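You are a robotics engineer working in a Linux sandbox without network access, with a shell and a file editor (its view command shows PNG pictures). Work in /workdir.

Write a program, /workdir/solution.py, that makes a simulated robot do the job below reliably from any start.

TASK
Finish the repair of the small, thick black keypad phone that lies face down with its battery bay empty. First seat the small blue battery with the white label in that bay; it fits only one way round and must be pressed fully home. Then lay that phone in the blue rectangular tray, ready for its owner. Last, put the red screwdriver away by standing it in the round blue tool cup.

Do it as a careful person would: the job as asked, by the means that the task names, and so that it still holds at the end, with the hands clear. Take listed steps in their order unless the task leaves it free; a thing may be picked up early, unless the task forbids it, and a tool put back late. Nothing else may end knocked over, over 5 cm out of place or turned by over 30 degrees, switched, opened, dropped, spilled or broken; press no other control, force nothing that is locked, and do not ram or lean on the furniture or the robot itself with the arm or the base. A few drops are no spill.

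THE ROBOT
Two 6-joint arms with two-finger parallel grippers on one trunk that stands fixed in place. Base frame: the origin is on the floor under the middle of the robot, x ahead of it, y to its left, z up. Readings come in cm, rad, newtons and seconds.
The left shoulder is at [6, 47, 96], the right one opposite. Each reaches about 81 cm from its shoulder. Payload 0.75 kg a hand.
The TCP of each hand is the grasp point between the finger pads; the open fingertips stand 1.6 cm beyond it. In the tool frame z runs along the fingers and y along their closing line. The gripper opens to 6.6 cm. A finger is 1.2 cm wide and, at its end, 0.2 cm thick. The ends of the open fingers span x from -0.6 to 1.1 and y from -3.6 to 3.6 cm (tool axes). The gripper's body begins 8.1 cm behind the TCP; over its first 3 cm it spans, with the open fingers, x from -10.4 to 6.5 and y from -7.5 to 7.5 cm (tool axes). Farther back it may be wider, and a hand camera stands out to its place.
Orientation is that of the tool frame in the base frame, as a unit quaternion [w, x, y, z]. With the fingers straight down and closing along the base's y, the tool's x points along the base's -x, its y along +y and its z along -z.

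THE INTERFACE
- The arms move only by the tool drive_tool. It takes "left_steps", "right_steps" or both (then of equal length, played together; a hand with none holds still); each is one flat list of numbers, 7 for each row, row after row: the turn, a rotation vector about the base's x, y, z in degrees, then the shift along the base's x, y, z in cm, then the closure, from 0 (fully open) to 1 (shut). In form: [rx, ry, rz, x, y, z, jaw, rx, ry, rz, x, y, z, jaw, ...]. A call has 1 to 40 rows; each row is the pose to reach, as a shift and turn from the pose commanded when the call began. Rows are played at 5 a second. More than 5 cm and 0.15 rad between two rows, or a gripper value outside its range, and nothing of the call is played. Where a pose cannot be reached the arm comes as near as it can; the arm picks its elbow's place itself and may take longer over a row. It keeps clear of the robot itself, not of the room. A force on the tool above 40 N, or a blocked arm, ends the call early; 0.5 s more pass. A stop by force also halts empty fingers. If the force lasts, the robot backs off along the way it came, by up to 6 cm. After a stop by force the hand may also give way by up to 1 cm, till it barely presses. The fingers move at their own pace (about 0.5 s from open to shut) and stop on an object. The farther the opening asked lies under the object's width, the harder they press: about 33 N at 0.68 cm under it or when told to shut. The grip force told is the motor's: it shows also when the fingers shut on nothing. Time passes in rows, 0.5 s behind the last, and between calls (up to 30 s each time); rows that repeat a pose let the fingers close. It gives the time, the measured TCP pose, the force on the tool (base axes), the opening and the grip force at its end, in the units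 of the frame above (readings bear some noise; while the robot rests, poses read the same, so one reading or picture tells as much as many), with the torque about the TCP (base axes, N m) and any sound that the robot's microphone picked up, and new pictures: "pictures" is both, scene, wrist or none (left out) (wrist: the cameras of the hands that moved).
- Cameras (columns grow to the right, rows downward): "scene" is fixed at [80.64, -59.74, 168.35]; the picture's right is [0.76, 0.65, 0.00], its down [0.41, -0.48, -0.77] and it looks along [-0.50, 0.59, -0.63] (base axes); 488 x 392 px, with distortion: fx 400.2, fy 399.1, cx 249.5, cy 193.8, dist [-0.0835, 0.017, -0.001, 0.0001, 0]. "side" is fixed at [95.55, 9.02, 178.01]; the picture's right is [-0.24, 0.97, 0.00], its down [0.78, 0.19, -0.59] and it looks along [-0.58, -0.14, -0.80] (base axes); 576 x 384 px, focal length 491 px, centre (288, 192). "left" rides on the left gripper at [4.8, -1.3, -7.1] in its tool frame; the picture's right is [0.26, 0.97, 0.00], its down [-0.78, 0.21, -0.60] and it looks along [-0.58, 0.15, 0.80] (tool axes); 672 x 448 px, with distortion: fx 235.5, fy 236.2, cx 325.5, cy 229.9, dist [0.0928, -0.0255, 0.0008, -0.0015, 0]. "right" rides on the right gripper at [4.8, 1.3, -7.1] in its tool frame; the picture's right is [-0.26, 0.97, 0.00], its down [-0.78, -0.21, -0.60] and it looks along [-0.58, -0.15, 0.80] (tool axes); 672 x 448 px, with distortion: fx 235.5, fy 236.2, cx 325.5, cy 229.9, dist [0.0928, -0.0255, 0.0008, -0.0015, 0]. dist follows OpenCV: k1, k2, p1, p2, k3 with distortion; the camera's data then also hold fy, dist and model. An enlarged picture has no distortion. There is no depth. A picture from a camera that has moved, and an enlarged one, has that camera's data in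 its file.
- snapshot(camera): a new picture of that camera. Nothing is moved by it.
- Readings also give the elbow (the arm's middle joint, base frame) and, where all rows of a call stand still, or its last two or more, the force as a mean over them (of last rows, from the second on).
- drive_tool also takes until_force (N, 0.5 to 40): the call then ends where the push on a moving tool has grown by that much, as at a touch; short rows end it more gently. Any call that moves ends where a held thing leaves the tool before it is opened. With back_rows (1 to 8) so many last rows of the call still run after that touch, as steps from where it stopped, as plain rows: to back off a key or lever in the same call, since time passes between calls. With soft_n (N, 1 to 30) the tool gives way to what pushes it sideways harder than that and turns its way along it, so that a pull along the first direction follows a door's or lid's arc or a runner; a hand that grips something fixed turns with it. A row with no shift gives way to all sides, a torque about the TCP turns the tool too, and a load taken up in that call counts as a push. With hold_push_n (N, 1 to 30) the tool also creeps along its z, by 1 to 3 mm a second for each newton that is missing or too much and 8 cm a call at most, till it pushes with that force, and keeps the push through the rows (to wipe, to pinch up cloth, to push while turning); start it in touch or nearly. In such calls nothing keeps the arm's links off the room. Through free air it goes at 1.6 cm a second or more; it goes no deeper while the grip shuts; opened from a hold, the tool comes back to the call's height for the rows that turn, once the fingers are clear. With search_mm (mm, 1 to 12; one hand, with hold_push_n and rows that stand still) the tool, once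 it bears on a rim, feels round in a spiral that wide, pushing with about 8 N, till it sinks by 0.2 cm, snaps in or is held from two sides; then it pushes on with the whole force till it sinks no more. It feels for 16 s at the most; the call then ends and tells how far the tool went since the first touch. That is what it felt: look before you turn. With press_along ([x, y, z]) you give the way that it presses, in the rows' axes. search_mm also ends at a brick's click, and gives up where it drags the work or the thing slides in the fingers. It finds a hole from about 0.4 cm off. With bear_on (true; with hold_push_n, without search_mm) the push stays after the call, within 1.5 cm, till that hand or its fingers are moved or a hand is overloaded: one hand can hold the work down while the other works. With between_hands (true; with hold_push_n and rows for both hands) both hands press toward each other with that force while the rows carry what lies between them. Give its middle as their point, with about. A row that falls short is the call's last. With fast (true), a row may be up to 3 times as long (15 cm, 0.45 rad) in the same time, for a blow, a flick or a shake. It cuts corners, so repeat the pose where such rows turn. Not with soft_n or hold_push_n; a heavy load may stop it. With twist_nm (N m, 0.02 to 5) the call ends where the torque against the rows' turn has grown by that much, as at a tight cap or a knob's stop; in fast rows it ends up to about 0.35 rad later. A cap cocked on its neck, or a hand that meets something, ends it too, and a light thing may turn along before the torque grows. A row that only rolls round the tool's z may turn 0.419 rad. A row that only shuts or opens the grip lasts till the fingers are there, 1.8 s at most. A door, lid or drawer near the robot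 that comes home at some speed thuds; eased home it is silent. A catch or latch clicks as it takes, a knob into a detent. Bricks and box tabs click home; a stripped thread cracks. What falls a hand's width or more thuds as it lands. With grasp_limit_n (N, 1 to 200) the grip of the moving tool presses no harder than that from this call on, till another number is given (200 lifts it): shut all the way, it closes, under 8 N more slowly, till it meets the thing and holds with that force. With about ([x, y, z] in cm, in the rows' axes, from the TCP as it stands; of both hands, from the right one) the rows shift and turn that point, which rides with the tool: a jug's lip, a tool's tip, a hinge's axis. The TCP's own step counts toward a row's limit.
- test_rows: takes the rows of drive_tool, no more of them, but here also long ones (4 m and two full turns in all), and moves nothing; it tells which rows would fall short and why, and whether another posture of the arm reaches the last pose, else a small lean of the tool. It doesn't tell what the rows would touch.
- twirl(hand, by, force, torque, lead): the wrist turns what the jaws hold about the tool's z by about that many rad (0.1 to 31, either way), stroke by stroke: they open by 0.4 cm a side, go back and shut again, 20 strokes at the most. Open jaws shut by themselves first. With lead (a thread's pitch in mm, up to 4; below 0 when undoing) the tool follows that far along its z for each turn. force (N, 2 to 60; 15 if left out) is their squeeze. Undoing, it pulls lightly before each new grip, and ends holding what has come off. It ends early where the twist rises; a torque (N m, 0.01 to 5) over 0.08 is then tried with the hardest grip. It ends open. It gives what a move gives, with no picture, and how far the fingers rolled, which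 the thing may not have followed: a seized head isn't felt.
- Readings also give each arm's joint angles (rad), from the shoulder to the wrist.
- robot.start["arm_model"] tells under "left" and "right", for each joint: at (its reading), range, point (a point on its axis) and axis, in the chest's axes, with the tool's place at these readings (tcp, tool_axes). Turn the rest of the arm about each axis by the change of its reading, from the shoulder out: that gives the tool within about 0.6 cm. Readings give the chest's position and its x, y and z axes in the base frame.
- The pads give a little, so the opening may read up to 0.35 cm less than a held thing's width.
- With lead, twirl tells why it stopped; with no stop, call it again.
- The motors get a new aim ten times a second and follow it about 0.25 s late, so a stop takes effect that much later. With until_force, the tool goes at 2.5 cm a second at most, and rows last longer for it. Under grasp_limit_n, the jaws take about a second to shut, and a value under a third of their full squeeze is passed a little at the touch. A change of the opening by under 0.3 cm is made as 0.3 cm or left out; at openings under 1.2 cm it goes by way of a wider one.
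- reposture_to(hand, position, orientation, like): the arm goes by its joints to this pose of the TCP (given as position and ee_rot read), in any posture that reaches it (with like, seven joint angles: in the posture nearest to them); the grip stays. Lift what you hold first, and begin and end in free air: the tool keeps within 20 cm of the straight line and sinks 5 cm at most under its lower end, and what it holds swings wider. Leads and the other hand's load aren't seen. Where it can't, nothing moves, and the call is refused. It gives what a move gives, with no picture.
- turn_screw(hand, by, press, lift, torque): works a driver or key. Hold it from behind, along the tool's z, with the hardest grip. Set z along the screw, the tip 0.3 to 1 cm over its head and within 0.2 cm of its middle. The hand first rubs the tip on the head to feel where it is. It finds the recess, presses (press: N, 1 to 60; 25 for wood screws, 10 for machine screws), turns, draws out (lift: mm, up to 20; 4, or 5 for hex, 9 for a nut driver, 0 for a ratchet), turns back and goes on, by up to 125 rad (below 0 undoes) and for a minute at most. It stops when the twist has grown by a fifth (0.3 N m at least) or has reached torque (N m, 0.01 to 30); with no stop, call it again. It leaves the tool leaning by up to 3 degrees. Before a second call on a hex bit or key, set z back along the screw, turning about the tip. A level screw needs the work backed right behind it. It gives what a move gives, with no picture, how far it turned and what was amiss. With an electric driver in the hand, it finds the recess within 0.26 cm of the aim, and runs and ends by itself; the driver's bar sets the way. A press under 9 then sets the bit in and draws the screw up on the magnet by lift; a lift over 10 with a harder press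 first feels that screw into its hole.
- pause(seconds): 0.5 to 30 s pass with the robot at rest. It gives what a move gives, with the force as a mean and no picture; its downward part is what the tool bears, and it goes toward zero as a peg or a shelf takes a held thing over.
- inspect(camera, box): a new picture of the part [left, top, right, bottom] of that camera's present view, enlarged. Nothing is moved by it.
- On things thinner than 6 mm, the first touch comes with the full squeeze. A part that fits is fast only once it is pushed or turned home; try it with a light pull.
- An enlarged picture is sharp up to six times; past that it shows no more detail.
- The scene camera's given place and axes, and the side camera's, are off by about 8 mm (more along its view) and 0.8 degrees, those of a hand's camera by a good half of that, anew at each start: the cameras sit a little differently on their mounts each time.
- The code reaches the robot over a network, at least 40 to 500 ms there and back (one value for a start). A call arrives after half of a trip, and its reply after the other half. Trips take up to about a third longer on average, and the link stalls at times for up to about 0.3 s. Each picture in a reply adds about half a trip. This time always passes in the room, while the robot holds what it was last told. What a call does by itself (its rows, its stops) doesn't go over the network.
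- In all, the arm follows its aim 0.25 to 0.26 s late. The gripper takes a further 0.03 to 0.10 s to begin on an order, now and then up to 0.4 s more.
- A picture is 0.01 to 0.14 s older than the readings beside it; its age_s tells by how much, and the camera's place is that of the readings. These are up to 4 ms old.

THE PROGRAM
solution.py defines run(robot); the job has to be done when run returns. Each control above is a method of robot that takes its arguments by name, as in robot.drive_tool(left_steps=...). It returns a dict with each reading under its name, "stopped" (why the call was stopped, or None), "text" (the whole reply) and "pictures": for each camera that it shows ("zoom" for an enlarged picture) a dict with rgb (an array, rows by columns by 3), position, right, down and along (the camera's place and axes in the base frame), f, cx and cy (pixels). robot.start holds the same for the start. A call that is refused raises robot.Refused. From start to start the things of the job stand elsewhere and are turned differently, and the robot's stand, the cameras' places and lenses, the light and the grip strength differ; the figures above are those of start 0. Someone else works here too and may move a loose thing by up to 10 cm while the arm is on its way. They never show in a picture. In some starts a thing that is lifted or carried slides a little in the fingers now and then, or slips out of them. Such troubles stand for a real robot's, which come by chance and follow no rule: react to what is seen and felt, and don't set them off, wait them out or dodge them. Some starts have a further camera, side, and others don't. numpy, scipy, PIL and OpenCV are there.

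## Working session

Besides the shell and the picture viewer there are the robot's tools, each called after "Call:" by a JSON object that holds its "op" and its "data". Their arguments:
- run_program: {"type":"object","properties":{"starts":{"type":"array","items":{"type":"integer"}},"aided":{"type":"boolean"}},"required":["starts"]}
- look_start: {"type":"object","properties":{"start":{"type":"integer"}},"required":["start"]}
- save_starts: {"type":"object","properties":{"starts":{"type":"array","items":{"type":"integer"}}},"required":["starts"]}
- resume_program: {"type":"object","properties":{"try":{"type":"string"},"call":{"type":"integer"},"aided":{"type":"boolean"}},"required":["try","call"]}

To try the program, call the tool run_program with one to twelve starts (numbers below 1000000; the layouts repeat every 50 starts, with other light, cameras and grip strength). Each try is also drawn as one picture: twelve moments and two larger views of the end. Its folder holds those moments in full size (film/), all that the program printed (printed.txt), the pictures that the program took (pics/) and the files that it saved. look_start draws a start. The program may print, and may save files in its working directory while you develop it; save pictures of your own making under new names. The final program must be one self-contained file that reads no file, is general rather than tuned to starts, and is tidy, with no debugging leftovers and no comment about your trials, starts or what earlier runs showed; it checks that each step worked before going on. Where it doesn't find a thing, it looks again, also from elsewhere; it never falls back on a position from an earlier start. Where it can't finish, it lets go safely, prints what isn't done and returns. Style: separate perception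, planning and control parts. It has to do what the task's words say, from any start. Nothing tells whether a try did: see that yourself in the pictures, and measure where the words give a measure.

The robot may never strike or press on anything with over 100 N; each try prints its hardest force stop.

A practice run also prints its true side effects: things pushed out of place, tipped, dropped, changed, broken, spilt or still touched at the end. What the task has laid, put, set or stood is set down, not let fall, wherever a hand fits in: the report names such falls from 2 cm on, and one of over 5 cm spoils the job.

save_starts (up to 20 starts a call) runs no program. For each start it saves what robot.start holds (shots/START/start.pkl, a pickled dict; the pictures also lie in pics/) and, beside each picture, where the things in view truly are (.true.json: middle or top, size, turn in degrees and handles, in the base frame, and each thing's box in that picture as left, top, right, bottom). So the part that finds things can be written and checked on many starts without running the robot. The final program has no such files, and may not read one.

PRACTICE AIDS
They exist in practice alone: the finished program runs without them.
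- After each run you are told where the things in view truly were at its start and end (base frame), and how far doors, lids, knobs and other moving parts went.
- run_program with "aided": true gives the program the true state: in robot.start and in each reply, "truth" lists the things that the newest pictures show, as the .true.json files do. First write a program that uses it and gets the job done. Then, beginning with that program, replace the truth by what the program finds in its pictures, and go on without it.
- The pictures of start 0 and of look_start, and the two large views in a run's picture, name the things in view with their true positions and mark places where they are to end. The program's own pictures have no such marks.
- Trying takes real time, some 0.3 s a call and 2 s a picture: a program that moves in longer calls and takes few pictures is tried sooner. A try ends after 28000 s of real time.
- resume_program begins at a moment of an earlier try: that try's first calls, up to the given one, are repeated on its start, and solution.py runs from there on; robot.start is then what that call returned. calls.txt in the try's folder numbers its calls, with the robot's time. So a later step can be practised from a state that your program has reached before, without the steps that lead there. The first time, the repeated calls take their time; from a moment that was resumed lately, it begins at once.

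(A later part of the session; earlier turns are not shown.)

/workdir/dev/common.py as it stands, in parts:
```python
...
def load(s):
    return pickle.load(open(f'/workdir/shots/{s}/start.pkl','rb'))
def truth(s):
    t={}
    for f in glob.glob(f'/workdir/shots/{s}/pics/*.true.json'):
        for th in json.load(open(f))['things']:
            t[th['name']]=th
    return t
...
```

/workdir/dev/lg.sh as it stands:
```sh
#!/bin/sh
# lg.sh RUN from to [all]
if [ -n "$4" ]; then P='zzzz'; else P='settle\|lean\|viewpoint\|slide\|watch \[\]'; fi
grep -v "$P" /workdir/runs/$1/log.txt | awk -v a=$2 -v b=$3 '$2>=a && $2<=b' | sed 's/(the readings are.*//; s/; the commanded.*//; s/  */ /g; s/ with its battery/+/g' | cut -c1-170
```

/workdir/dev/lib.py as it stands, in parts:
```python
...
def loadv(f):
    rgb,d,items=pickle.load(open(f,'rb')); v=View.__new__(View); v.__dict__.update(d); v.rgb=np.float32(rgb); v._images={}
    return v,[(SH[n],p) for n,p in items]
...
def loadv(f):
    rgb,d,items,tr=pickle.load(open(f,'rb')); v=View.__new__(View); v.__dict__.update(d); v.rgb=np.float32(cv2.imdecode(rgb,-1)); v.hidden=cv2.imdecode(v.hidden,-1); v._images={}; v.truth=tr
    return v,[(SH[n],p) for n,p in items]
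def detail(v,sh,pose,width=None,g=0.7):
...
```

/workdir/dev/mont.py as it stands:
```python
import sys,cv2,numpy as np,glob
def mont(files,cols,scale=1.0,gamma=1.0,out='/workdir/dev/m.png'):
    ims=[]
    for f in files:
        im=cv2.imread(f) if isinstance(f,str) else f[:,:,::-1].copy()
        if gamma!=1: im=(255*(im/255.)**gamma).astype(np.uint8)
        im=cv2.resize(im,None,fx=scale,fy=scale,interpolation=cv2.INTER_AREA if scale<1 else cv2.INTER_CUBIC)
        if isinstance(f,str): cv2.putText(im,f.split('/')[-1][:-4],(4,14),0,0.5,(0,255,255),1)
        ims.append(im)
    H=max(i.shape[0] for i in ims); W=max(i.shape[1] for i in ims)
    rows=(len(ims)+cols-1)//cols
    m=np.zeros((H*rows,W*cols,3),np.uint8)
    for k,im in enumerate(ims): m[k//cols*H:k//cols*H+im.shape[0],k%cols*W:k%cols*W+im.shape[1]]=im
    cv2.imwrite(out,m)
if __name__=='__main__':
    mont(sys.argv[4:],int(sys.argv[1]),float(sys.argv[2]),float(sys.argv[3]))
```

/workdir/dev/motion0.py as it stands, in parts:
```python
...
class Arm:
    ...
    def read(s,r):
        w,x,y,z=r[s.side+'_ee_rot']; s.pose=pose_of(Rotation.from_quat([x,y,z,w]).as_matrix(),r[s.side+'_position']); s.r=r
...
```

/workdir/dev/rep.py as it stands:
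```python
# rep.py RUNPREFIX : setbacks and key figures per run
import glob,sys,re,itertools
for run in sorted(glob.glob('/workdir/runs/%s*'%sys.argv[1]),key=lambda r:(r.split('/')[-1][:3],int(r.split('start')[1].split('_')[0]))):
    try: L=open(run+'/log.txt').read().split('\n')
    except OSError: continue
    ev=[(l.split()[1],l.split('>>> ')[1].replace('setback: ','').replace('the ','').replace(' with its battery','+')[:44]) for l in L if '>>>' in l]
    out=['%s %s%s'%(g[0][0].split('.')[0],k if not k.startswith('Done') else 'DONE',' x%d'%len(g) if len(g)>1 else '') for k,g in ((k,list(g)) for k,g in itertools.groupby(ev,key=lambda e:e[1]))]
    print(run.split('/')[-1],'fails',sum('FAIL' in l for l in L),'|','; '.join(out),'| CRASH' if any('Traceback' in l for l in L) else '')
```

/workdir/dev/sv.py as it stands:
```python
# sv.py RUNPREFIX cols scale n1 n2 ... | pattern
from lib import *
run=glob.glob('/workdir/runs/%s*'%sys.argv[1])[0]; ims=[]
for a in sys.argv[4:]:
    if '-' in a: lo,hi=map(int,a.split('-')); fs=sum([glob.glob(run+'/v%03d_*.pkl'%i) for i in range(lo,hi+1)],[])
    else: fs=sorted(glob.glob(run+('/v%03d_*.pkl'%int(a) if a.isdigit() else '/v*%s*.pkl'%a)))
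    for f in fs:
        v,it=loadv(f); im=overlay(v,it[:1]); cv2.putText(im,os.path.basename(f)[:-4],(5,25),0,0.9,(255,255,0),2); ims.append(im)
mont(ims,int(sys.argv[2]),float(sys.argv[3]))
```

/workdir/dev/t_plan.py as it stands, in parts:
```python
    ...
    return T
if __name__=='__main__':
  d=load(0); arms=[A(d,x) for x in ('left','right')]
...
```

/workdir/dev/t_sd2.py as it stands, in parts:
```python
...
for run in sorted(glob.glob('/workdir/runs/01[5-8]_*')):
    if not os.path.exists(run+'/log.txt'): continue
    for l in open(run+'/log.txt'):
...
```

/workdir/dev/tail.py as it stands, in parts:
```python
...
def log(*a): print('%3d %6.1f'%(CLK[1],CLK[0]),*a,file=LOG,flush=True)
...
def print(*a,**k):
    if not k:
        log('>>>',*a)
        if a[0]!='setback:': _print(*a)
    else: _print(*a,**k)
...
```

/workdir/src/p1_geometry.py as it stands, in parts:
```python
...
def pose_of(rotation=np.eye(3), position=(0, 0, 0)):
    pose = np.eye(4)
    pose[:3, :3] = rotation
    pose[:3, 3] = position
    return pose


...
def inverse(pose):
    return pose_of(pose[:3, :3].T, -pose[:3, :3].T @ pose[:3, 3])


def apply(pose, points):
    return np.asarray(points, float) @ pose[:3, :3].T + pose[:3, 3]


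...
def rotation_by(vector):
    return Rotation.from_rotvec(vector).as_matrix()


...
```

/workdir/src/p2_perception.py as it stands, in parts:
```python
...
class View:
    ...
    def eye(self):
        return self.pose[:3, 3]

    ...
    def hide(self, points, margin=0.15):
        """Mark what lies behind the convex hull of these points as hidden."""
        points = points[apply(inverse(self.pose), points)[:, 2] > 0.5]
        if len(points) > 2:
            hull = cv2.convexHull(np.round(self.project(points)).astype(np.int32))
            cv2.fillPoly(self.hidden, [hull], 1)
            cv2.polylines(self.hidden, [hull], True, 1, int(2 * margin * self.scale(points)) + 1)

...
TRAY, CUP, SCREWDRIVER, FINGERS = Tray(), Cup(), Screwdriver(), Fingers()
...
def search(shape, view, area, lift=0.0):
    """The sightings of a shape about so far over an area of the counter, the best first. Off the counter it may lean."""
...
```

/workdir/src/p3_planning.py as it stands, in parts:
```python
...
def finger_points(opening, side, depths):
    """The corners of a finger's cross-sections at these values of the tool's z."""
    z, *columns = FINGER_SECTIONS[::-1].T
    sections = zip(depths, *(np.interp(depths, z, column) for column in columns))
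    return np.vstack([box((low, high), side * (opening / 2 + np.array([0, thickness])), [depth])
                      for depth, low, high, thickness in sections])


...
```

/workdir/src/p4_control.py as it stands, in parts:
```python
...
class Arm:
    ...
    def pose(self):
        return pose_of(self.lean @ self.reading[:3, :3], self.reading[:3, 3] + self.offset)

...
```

```bash
cd /workdir/dev; python rep.py 019; ./lg.sh 019_start20 215 340 | head -90
```

```text
019_start18 fails 47 | 35 phone has moved; 84 battery slipped out of fingers; 91 phone has moved x2; 254 battery cannot be seen from near; 410 tray has moved; 469 phone+ has shifted in fingers; 624 DONE 
019_start19 fails 1 | 254 DONE 
019_start20 fails 4 | 247 screwdriver is not in cup; 249 no hand gets there x13; 308 Not done: standing screwdriver in cup; no ha 
019_start23 fails 0 | 268 DONE 
019_start24 fails 1 | 32 phone has moved; 300 DONE 
019_start25 fails 2 | 30 phone has moved; 319 DONE 
019_start26 fails 3 | 275 DONE 
019_start28 fails 3 | 123 phone+ slipped out of fingers x2; 291 DONE 
019_start29 fails 3 | 28 phone has moved; 292 DONE 
019_start30 fails 2 | 237 DONE 
019_start32 fails 2 | 291 DONE 
019_start34 fails 3 | 264 DONE 
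129 217.9 travel left [ 44.33 3.79 104.4 ] err [ 0.17 -0.18 -0.15] 0.4 q [-1.11 0.65 1.14 1.1 1.04 1.7 ]
130 217.9 v044_Cup doubt 4.183751360441571 sup 0.86 seen 0.75 delta [-0.03 -0.15 0.06 -0.63 0.78 -4.53] TRUE err (0.1 1.6 -5.0) foot 90.0
131 217.9 v045_held sup 1.00 seen 1.00 delta [0. 0. 0. 0. 0. 0.]
131 217.9 PLAN screwdriver left cost 1.2 y -3.8 tilt 24 roll -0 cam -1 goal tilt 59
132 223.7 travel left [ 53.69 9.91 109.4 ] err [-0.02 0.01 -0.1 ] 0.4 q [-0.87 0.6 1.02 0.92 0.91 2.02]
134 223.7 v046_Cup doubt 2.0 sup 1.00 seen 0.93 delta [ 0.01 0.02 0.04 -0.07 -0.08 -0.63] TRUE err (-0.6 -0.1 0.9) foot 90.0
135 223.7 v047_held sup 1.00 seen 1.00 delta [0. 0. 0. 0. 0. 0.]
137 227.8 v048_Cup_FAIL doubt 0.8808700726135924
140 233.3 LET GO
142 247.2 travel left [ 25. 40.88 113. ] err [ 0.3 -0. 1.27] 2.8 q [-0.37 -0.25 1.53 0.07 1.92 -0.29]
144 247.2 v049_Cup doubt 2.0 sup 1.00 seen 1.00 delta [ 0.02 0.04 0.05 -0.01 -0.03 -0.09] TRUE err (-0.6 -0.2 6.7) foot 90.0
145 247.2 v050_red red 0.0
145 247.2 >>> setback: the screwdriver is not in the cup
148 249.6 v051_Cup doubt 2.0 sup 1.00 seen 1.00 delta [ 0.02 0.04 0.06 -0.1 0.01 -0.07] TRUE err (-0.6 -0.2 6.8) foot 90.0
149 249.6 v052_red red 0.0
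152 249.6 v053_Screwd doubt 2.0 sup 0.97 seen 1.00 delta [ 0.06 -0.54 0.71 -0.87 -0.03 0.82] TRUE err (-0.2 0.7 178.5) foot 89.7
152 249.6 >>> setback: no hand gets there
152 249.6 >>> setback: no hand gets there
154 249.6 v054_Cup doubt 2.0 sup 1.00 seen 1.00 delta [-0.01 -0. -0.04 0.17 -0.15 1.16] TRUE err (-0.6 -0.2 6.0) foot 90.0
155 249.6 v055_red red 0.0
157 249.6 v056_Cup doubt 2.0 sup 1.00 seen 1.00 delta [ 0.02 0.05 0.07 0.02 -0.07 0.37] TRUE err (-0.6 -0.2 6.5) foot 90.0
158 249.6 v057_Screwd_FAIL doubt 2.0
159 249.6 v058_Screwd_FAIL doubt 2.0
160 249.6 v059_Screwd doubt 2.0 sup 0.98 seen 1.00 delta [-0.04 -0.06 0.11 0.6 0.09 0.6 ] TRUE err (-0.2 0.6 178.2) foot 89.7
162 267.4 travel left [51.36 10.04 95.46] err [-0.3 0.17 0.05] 0.3 q [-0.76 0.77 0.93 0.24 1.09 -0.49]
163 267.4 v060_Screwd doubt 2.0694847707911523 sup 0.84 seen 0.93 delta [-0.25 0.17 -0.34 1.66 0.26 1.55] TRUE err (0.1 0.7 179.8) foot 89.7
164 267.4 v061_Cup doubt 2.7058953929206306 sup 0.88 seen 1.00 delta [ 0.87 0.65 -0.2 0.83 0.72 0.6 ] TRUE err (0.5 0.8 4.2) foot 90.0
166 271.9 travel left [51.92 10.28 95.46] err [ 0.05 0.1 -0.23] 0.4 q [-0.74 0.81 0.89 0.22 1.1 -0.49]
167 271.9 v062_Screwd doubt 1.6 sup 0.83 seen 0.92 delta [-0.06 0.02 -0.02 -0.14 0.11 0.12] TRUE err (0.2 0.7 178.4) foot 89.7
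168 271.9 v063_Cup doubt 2.1084909938479917 sup 0.94 seen 0.75 delta [-0.04 -0.07 -0.19 0.71 0.96 -0.86] TRUE err (0.5 0.7 2.7) foot 90.0
168 271.9 DRAG screwdriver [-9. 0. 0.] [ 51.77 9.73 90.5 0. 0. 135.25] tilt 0
169 274.6 GRIP 0.0
171 284.7 PRESS 3 False h 0.01
176 292.3 v064_Screwd doubt 2.0 sup 0.97 seen 1.00 delta [ 0.79 0.45 0.63 2.57 0.2 -3.06] TRUE err (-0.1 1.1 179.9) foot 89.7
178 298.0 travel left [51.93 9.47 95.46] err [-0.12 -0.02 0.49] 0.6 q [-0.76 0.82 0.84 0.23 1.13 -0.55]
179 298.0 v065_Screwd doubt 2.0988104355788693 sup 0.83 seen 0.93 delta [-0.4 0.06 -0.14 -0.13 0.05 1.29] TRUE err (0.1 0.8 -178.8) foot 89.7
180 298.0 v066_Cup doubt 2.6959691856829795 sup 0.89 seen 0.83 delta [ 0.31 -0.08 -0.38 1.27 0.1 0.25] TRUE err (0.5 0.9 2.8) foot 90.0
180 298.0 >>> setback: no hand gets there
181 308.4 travel left [ 25. 40.88 113. ] err [ 0.76 -0.32 0.81] 0.6 q [-0.34 -0.26 1.55 0.02 1.86 -0.29]
183 308.4 v067_Cup doubt 2.0 sup 0.91 seen 1.00 delta [ 0.03 0.04 0.08 -0.16 0.01 0.49] TRUE err (-0.6 -0.2 6.0) foot 90.0
184 308.4 v068_red red 0.0
186 308.4 v069_Cup doubt 2.0 sup 0.93 seen 1.00 delta [ 0.01 -0.01 -0.02 -0.02 -0.17 -0.88] TRUE err (-0.6 -0.2 6.8) foot 90.0
187 308.4 v070_Screwd doubt 2.0 sup 0.88 seen 1.00 delta [-0. -0.14 0.11 -0.48 0.26 0.32] TRUE err (-0.3 0.4 -178.4) foot 89.7
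188 308.4 v071_Screwd doubt 2.0 sup 0.89 seen 1.00 delta [ 0.13 -4.62 -0.22 0.32 7.72 -178.14] TRUE err (-0.3 0.5 -178.4) foot 89.7
188 308.4 >>> setback: no hand gets there
190 308.4 v072_Cup doubt 2.0 sup 0.93 seen 1.00 delta [ 0.02 0.02 0.01 0.06 -0.11 1.02] TRUE err (-0.6 -0.2 6.2) foot 90.0
191 308.4 v073_red red 0.0
193 308.4 v074_Cup doubt 2.0 sup 0.94 seen 1.00 delta [ 0.02 0.02 0.01 0.08 -0.2 -2.05] TRUE err (-0.7 -0.2 0.3) foot 90.0
194 308.4 v075_Screwd doubt 2.0 sup 0.90 seen 1.00 delta [ 0.01 -0.12 0.17 0.39 0.26 0.46] TRUE err (-0.4 0.4 -178.3) foot 89.7
194 308.4 >>> setback: no hand gets there
196 308.4 v076_Cup doubt 2.0 sup 0.91 seen 1.00 delta [ 0.01 0. -0.02 0.15 -0.18 1.48] TRUE err (-0.6 -0.2 5.5) foot 90.0
197 308.4 v077_red red 0.0
199 308.4 v078_Cup doubt 2.0 sup 0.91 seen 1.00 delta [ 0.03 0.03 0.04 0.09 -0.19 1.42] TRUE err (-0.7 -0.2 5.3) foot 90.0
200 308.4 v079_Screwd doubt 2.0 sup 0.90 seen 1.00 delta [ 0.01 -0.12 0.16 0.38 0.24 0.46] TRUE err (-0.3 0.4 -178.3) foot 89.7
200 308.4 >>> setback: no hand gets there
202 308.4 v080_Cup doubt 2.0 sup 0.91 seen 1.00 delta [ 0.02 0.02 0.02 0.04 -0.1 1.14] TRUE err (-0.6 -0.2 5.7) foot 90.0
203 308.4 v081_red red 0.0
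205 308.4 v082_Cup doubt 2.0 sup 0.94 seen 1.00 delta [ 0.01 0.01 -0.01 0.18 -0.2 -1.2 ] TRUE err (-0.7 -0.2 1.3) foot 90.0
206 308.4 v083_Screwd doubt 2.0 sup 0.90 seen 1.00 delta [ 0.01 -0.12 0.17 0.36 0.25 0.45] TRUE err (-0.4 0.4 -178.3) foot 89.7
206 308.4 >>> setback: no hand gets there
208 308.4 v084_Cup doubt 2.0 sup 0.91 seen 1.00 delta [-0.02 -0.05 -0.14 0.4 -0.32 2.04] TRUE err (-0.6 -0.2 5.4) foot 90.0
209 308.4 v085_red red 0.0
211 308.4 v086_Cup doubt 2.0 sup 0.93 seen 1.00 delta [ 0.01 0.01 0. 0.02 -0.14 1.23] TRUE err (-0.7 -0.2 5.2) foot 90.0
212 308.4 v087_Screwd doubt 2.0 sup 0.88 seen 1.00 delta [ 0.01 -0.12 0.16 0.19 0.26 0.37] TRUE err (-0.3 0.4 -178.4) foot 89.7
212 308.4 >>> setback: no hand gets there
214 308.4 v088_Cup doubt 2.0 sup 0.91 seen 1.00 delta [-0.02 -0.06 -0.14 0.26 -0.31 2.18] TRUE err (-0.6 -0.2 5.9) foot 90.0
215 308.4 v089_red red 0.0
217 308.4 v090_Cup doubt 2.0 sup 0.93 seen 1.00 delta [-0.03 -0.04 -0.13 0.38 -0.31 1.83] TRUE err (-0.6 -0.2 4.5) foot 90.0
218 308.4 v091_Screwd doubt 2.0 sup 0.90 seen 1.00 delta [ 0.02 -0.13 0.17 0.38 0.23 0.44] TRUE err (-0.3 0.4 -178.3) foot 89.7
218 308.4 >>> setback: no hand gets there
220 308.4 v092_Cup doubt 2.0 sup 0.93 seen 1.00 delta [-0.02 -0.04 -0.12 0.43 -0.3 1.76] TRUE err (-0.6 -0.2 4.9) foot 90.0
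221 308.4 v093_red red 0.0
223 308.4 v094_Cup doubt 2.0 sup 0.91 seen 1.00 delta [ 0.03 0.03 0.05 -0.01 -0.13 1.64] TRUE err (-0.6 -0.2 5.9) foot 90.0
224 308.4 v095_Screwd doubt 2.0 sup 0.90 seen 1.00 delta [ 0.01 -0.12 0.17 0.37 0.26 0.43] TRUE err (-0.3 0.4 -178.3) foot 89.7
224 308.4 >>> setback: no hand gets there
226 308.4 v096_Cup doubt 2.0 sup 0.93 seen 1.00 delta [-0.03 -0.04 -0.13 0.41 -0.29 2.37] TRUE err (-0.6 -0.2 5.4) foot 90.0
227 308.4 v097_red red 0.0
229 308.4 v098_Cup doubt 2.0 sup 0.93 seen 1.00 delta [ 0.02 0.03 0.03 0.1 -0.16 1.57] TRUE err (-0.6 -0.2 5.0) foot 90.0
230 308.4 v099_Screwd doubt 2.0 sup 0.90 seen 1.00 delta [ 0.02 -0.14 0.19 0.35 0.26 0.4 ] TRUE err (-0.3 0.4 -178.4) foot 89.7
230 308.4 >>> setback: no hand gets there
232 308.4 v100_Cup doubt 2.0 sup 0.91 seen 1.00 delta [ 0.02 0.02 0.02 0.01 -0.09 1.36] TRUE err (-0.6 -0.2 6.0) foot 90.0
233 308.4 v101_red red 0.0
235 308.4 v102_Cup doubt 2.0 sup 0.93 seen 1.00 delta [ 0.02 0.02 -0. 0.17 -0.19 -1.85] TRUE err (-0.6 -0.2 0.6) foot 90.0
236 308.4 v103_Screwd doubt 2.0 sup 0.90 seen 1.00 delta [ 0.01 -0.11 0.16 0.4 0.28 0.43] TRUE err (-0.4 0.4 -178.3) foot 89.7
236 308.4 >>> setback: no hand gets there
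238 308.4 v104_Cup doubt 2.0 sup 0.91 seen 1.00 delta [ 0.01 0. -0.01 0.08 -0.13 1.38] TRUE err (-0.6 -0.2 5.6) foot 90.0
239 308.4 v105_red red 0.0
241 308.4 v106_Cup doubt 2.0 sup 0.93 seen 1.00 delta [ 0.02 0.03 0.02 0.2 -0.18 -1.48] TRUE err (-0.7 -0.2 0.9) foot 90.0
242 308.4 v107_Screwd doubt 2.0 sup 0.90 seen 1.00 delta [ 0.01 -0.12 0.17 0.37 0.26 0.46] TRUE err (-0.3 0.4 -178.3) foot 89.7
242 308.4 >>> setback: no hand gets there
```

View /workdir/runs/019_start20/film.png

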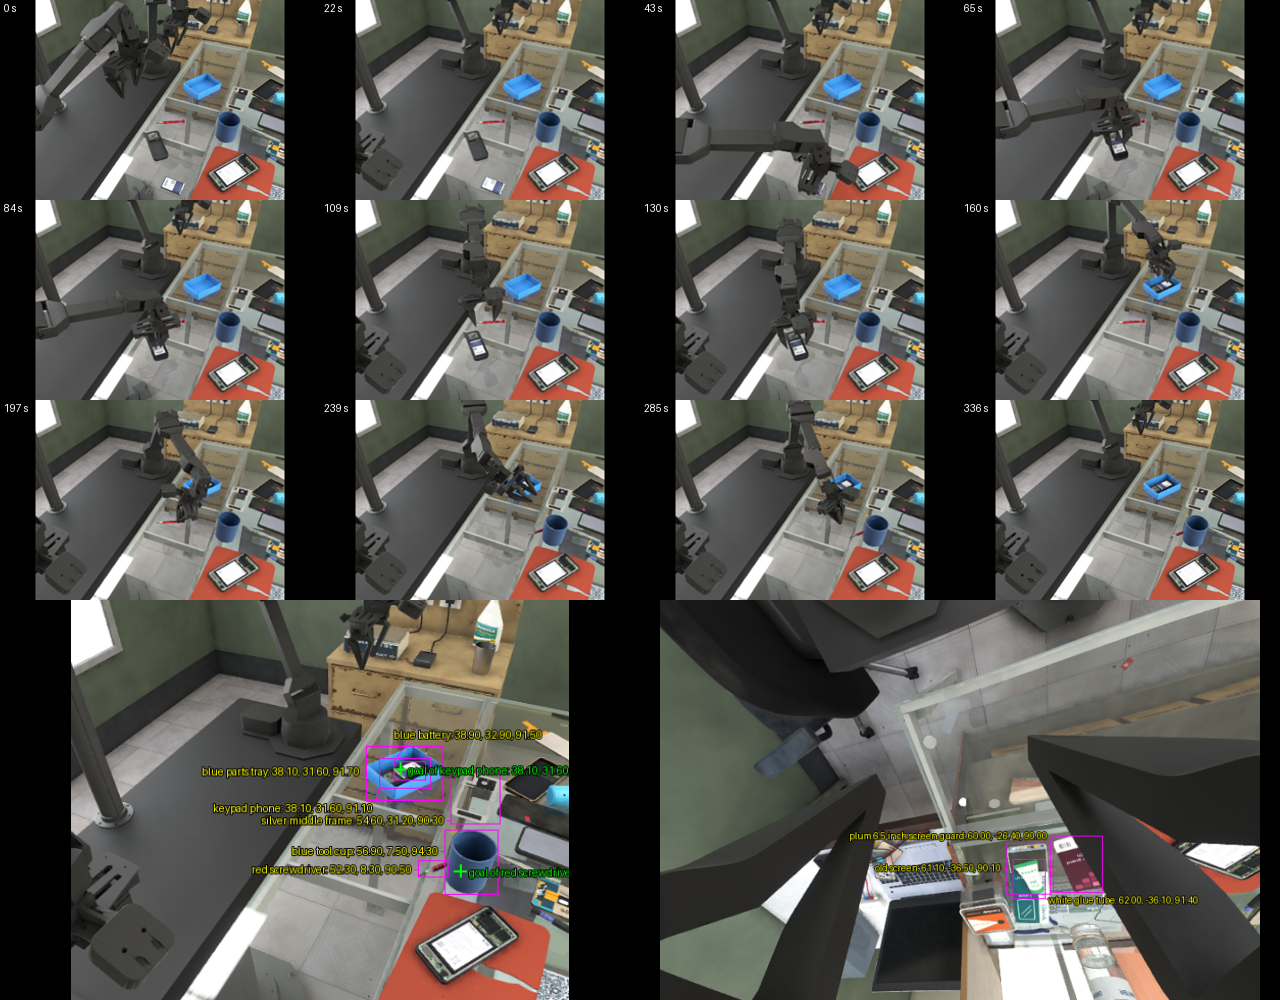

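```bash
cd /workdir/dev; ./lg.sh 019_start20 185 248 all; python sv.py 019_start20 3 0.8 41-50; python - <<'EOF'
from lib import *
for f in sorted(glob.glob('/workdir/runs/019_start20/v0[345]*.pkl')):
    v,it=loadv(f); print(os.path.basename(f), v.truth['blue tool cup']['centre'], v.truth['red screwdriver']['centre'])
EOF
```

```text
109 185.1 travel left [36.18 8.26 93.41] err [ 0.01 -0.06 -0.51] 0.4 q [-0.77 0.83 0.91 -0.34 1.59 1.95]
110 185.1 v038_Screwd doubt 0.8854024204612607 sup 0.82 seen 1.00 delta [ 0.07 -0.05 -0.1 0.41 0.05 -1. ] TRUE err (0.1 0.6 -0.5) foot 89.9
110 185.1 lean left [-2.81 0.52 4.48] dz -0.22
112 188.4 slide [-0.08 0.15 -0.3 ] 0.5
113 189.9 slide [ 0.02 -0.03 0. ] 0.2
113 189.9 settle [ 0.02 -0.03 0. ] 0.2 h 1.54
114 191.6 slide [ 0.04 -0.08 0.74] 0.8
115 193.1 slide [-0.05 0.04 0.23] 0.3
116 194.7 slide [-0.02 0.04 -0.19] 0.3
117 196.2 slide [ 0.02 -0.01 -0.17] 0.2
117 196.2 settle [ 0.02 -0.01 -0.17] 0.2 h -0.13
118 197.5 GRIP 0.69
119 199.4 slide [ 0.01 -0.01 -0.37] 0.3
120 199.4 v039_held sup 1.00 seen 1.00 delta [0. 0. 0. 0. 0. 0.]
120 199.4 PLAN screwdriver left cost 1.3 y -3.8 tilt 24 roll -0 cam -1 goal tilt 59
120 199.4 viewpoint ['cup'] [-9.19 -6.12 2. ]
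121 207.3 travel left [ 43.81 2.33 102.4 ] err [ 0.09 -0.31 -0.49] 2.2 q [-1.13 0.68 1.13 1.07 1.01 1.7 ]
122 207.3 v040_Cup doubt 3.8879002823595536 sup 0.91 seen 1.00 delta [ 0.71 1.73 -0.01 1.27 -0.93 -3.24] TRUE err (0.3 2.0 -3.7) foot 90.0
122 207.3 lean left [-4.01 1.53 4.49] dz 0.14
123 207.3 v041_held sup 1.00 seen 1.00 delta [0. 0. 0. 0. 0. 0.]
123 207.3 PLAN screwdriver left cost 1.2 y -3.8 tilt 24 roll -0 cam -1 goal tilt 59
123 207.3 viewpoint ['cup'] [ 0. -7.69 2. ]
124 212.1 travel left [ 53.52 2.23 102.4 ] err [-0.06 0.09 0.26] 0.4 q [-0.97 0.87 0.82 1.01 0.95 1.9 ]
125 212.1 v042_Cup_FAIL doubt 3.492400491428439
127 212.1 v043_Cup doubt 2.0 sup 1.00 seen 0.95 delta [-0. 0. -0.01 0.07 -0.12 -0.1 ] TRUE err (-0.7 -0.1 1.5) foot 90.0
127 212.1 watch []
128 212.1 viewpoint ['cup'] [-9.19 -6.12 4. ]
129 217.9 travel left [ 44.33 3.79 104.4 ] err [ 0.17 -0.18 -0.15] 0.4 q [-1.11 0.65 1.14 1.1 1.04 1.7 ]
130 217.9 v044_Cup doubt 4.183751360441571 sup 0.86 seen 0.75 delta [-0.03 -0.15 0.06 -0.63 0.78 -4.53] TRUE err (0.1 1.6 -5.0) foot 90.0
130 217.9 lean left [-3.44 0.71 4.46] dz -0.13
131 217.9 v045_held sup 1.00 seen 1.00 delta [0. 0. 0. 0. 0. 0.]
131 217.9 PLAN screwdriver left cost 1.2 y -3.8 tilt 24 roll -0 cam -1 goal tilt 59
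132 223.7 travel left [ 53.69 9.91 109.4 ] err [-0.02 0.01 -0.1 ] 0.4 q [-0.87 0.6 1.02 0.92 0.91 2.02]
134 223.7 v046_Cup doubt 2.0 sup 1.00 seen 0.93 delta [ 0.01 0.02 0.04 -0.07 -0.08 -0.63] TRUE err (-0.6 -0.1 0.9) foot 90.0
134 223.7 watch []
135 223.7 v047_held sup 1.00 seen 1.00 delta [0. 0. 0. 0. 0. 0.]
135 223.7 settle [-0.02 0.01 -0.1 ] 0.4 h 9.93
136 227.8 slide [-0.06 0.14 0.77] 0.6
137 227.8 v048_Cup_FAIL doubt 0.8808700726135924
138 230.4 slide [-0.21 0.01 -0.33] 0.3
139 232.0 slide [ 0.1 0.17 -0.06] 0.2
139 232.0 settle [ 0.1 0.17 -0.06] 0.2 h 0.97
140 233.3 LET GO
141 238.8 slide [ 0.2 -0.37 -0.34] 0.4
142 247.2 travel left [ 25. 40.88 113. ] err [ 0.3 -0. 1.27] 2.8 q [-0.37 -0.25 1.53 0.07 1.92 -0.29]
144 247.2 v049_Cup doubt 2.0 sup 1.00 seen 1.00 delta [ 0.02 0.04 0.05 -0.01 -0.03 -0.09] TRUE err (-0.6 -0.2 6.7) foot 90.0
145 247.2 v050_red red 0.0
145 247.2 >>> setback: the screwdriver is not in the cup
v030_held.pkl [54.0, 8.2, 94.3] [32.5, 5.8, 90.5]
v031_Tray.pkl [54.0, 8.2, 94.3] [32.5, 5.8, 90.5]
v032_held.pkl [54.0, 8.2, 94.3] [32.5, 5.8, 90.5]
v033_Tray.pkl [54.0, 8.2, 94.3] [32.5, 5.8, 90.5]
v034_Loaded.pkl [54.0, 8.2, 94.3] [32.5, 5.8, 90.5]
v035_Screwd.pkl [54.0, 8.2, 94.3] [32.5, 5.8, 90.5]
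v036_Cup.pkl [54.0, 8.2, 94.3] [32.5, 5.8, 90.5]
v037_Tray.pkl [54.0, 8.2, 94.3] [32.5, 5.8, 90.5]
v038_Screwd.pkl [54.0, 8.2, 94.3] [32.5, 5.8, 90.5]
v039_held.pkl [54.0, 8.2, 94.3] [32.5, 5.8, 92.2]
v040_Cup.pkl [54.0, 8.2, 94.3] [42.3, 1.4, 98.3]
v041_held.pkl [54.0, 8.2, 94.3] [42.3, 1.4, 98.3]
v042_Cup_FAIL.pkl [54.0, 8.2, 94.3] [52.1, 1.7, 98.9]
v043_Cup.pkl [54.0, 8.2, 94.3] [52.1, 1.6, 98.9]
v044_Cup.pkl [54.0, 8.2, 94.3] [43.0, 3.0, 100.2]
v045_held.pkl [54.0, 8.2, 94.3] [43.0, 3.0, 100.2]
v046_Cup.pkl [54.0, 8.2, 94.3] [52.3, 9.2, 105.9]
v047_held.pkl [54.0, 8.2, 94.3] [52.3, 9.2, 106.0]
v048_Cup_FAIL.pkl [53.1, 8.4, 94.8] [51.3, 9.4, 100.9]
v049_Cup.pkl [56.6, 7.7, 94.3] [51.6, 9.0, 90.5]
v050_red.pkl [56.6, 7.7, 94.3] [51.6, 9.0, 90.5]
v051_Cup.pkl [56.6, 7.7, 94.3] [51.6, 9.0, 90.5]
v052_red.pkl [56.6, 7.7, 94.3] [51.6, 9.0, 90.5]
v053_Screwd.pkl [56.6, 7.7, 94.3] [51.6, 9.0, 90.5]
v054_Cup.pkl [56.6, 7.7, 94.3] [51.6, 9.0, 90.5]
v055_red.pkl [56.6, 7.7, 94.3] [51.6, 9.0, 90.5]
v056_Cup.pkl [56.6, 7.7, 94.3] [51.6, 9.0, 90.5]
v057_Screwd_FAIL.pkl [56.6, 7.7, 94.3] [51.6, 9.0, 90.5]
v058_Screwd_FAIL.pkl [56.6, 7.7, 94.3] [51.6, 9.0, 90.5]
v059_Screwd.pkl [56.6, 7.7, 94.3] [51.6, 9.0, 90.5]
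```

View /workdir/dev/m.png

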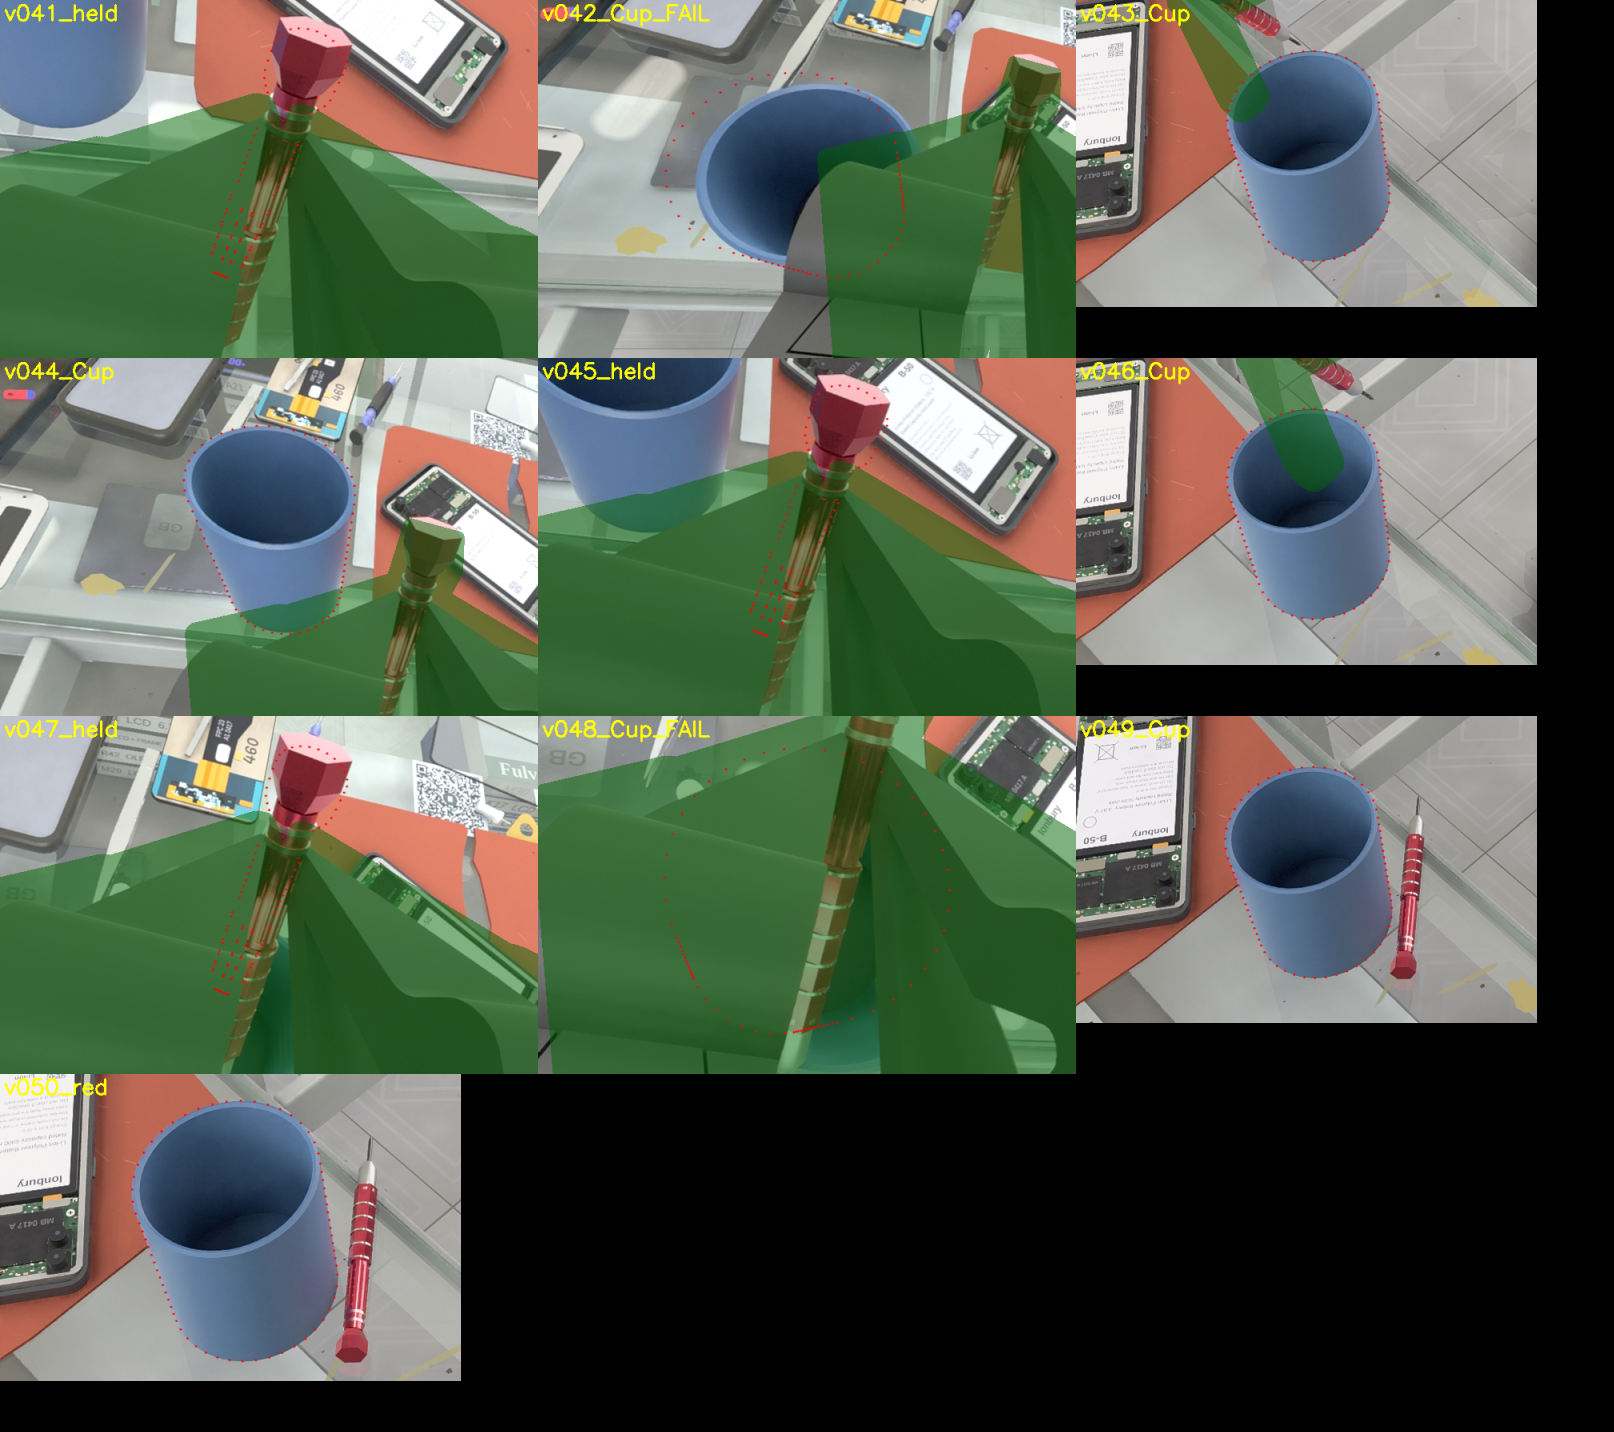

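```bash
cd /workdir/dev; cat > t_held.py <<'EOF'
from lib import *
import re
def cases(pat,name='screwdriver'):
    for run in sorted(glob.glob('/workdir/runs/'+pat)):
        if not os.path.exists(run+'/log.txt'): continue
        L=open(run+'/log.txt').read().split('\n'); side=None; plan=''
        fing=[np.array(l.split('[')[1].rstrip(']').split(),float) for l in L if ' fingers 0' in l or ' fingers 1' in l]
        if len(fing)!=2: continue
        mounts=dict(zip(('left','right'),fing)); op=0.7
        for l in L:
            m=re.search(r'travel (left|right)',l)
            if m: side=m.group(1)
            if 'PLAN' in l: plan=l.split('PLAN')[1]
            if 'GRIP' in l: op=float(l.split('GRIP')[1])
            m=re.search(r'(v\d+_held\w*)',l)
            if m and name in plan:
                v,it=loadv(run+'/'+m.group(1)+'.pkl')
                if name not in it[0][0].name: continue
                j=json.load(open('/workdir/start0/pics/000_%s.json'%side)) if 0 else None
                s=1 if side=='left' else -1
                cam=pose_of(Rotation.from_matrix(np.column_stack([(0.259*s,0.966,0),(-0.776,0.208*s,-0.596),(-0.576,0.154*s,0.803)])).as_matrix(),(4.8,-1.3*s,-7.1))
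                f=mounts[side]; mount=inverse(pose_of(rotation_by(np.radians(f[3:])),f[:3]))
                tool=v.pose@inverse(mount@cam)
                yield run[14:]+'/'+m.group(1)[:4],v,it[1][1],tool,op,plan
if __name__=='__main__':
    ims=[]; seen=set()
    for n,v,g,tool,op,plan in cases(sys.argv[1]):
        key=re.search(r'tilt -?\d+',plan).group(0)+plan.split('cam')[1][:3]
        if key in seen and len(sys.argv)<3: continue
        seen.add(key)
        v.hidden[:]=0; eye=apply(inverse(tool),v.eye)
        for d in ((1.6,-3.3),(-3.3,-5.0)): v.hide(apply(tool,finger_points(op,np.sign(eye[1]),d)),0.0)
        im=detail(v,SCREWDRIVER,g); cv2.putText(im,n+' '+key,(5,25),0,0.8,(255,255,0),2); ims.append(im)
    mont(ims[:16],4,0.7)
EOF
python t_held.py '01[89]_*'
```

```text
(no output)
```

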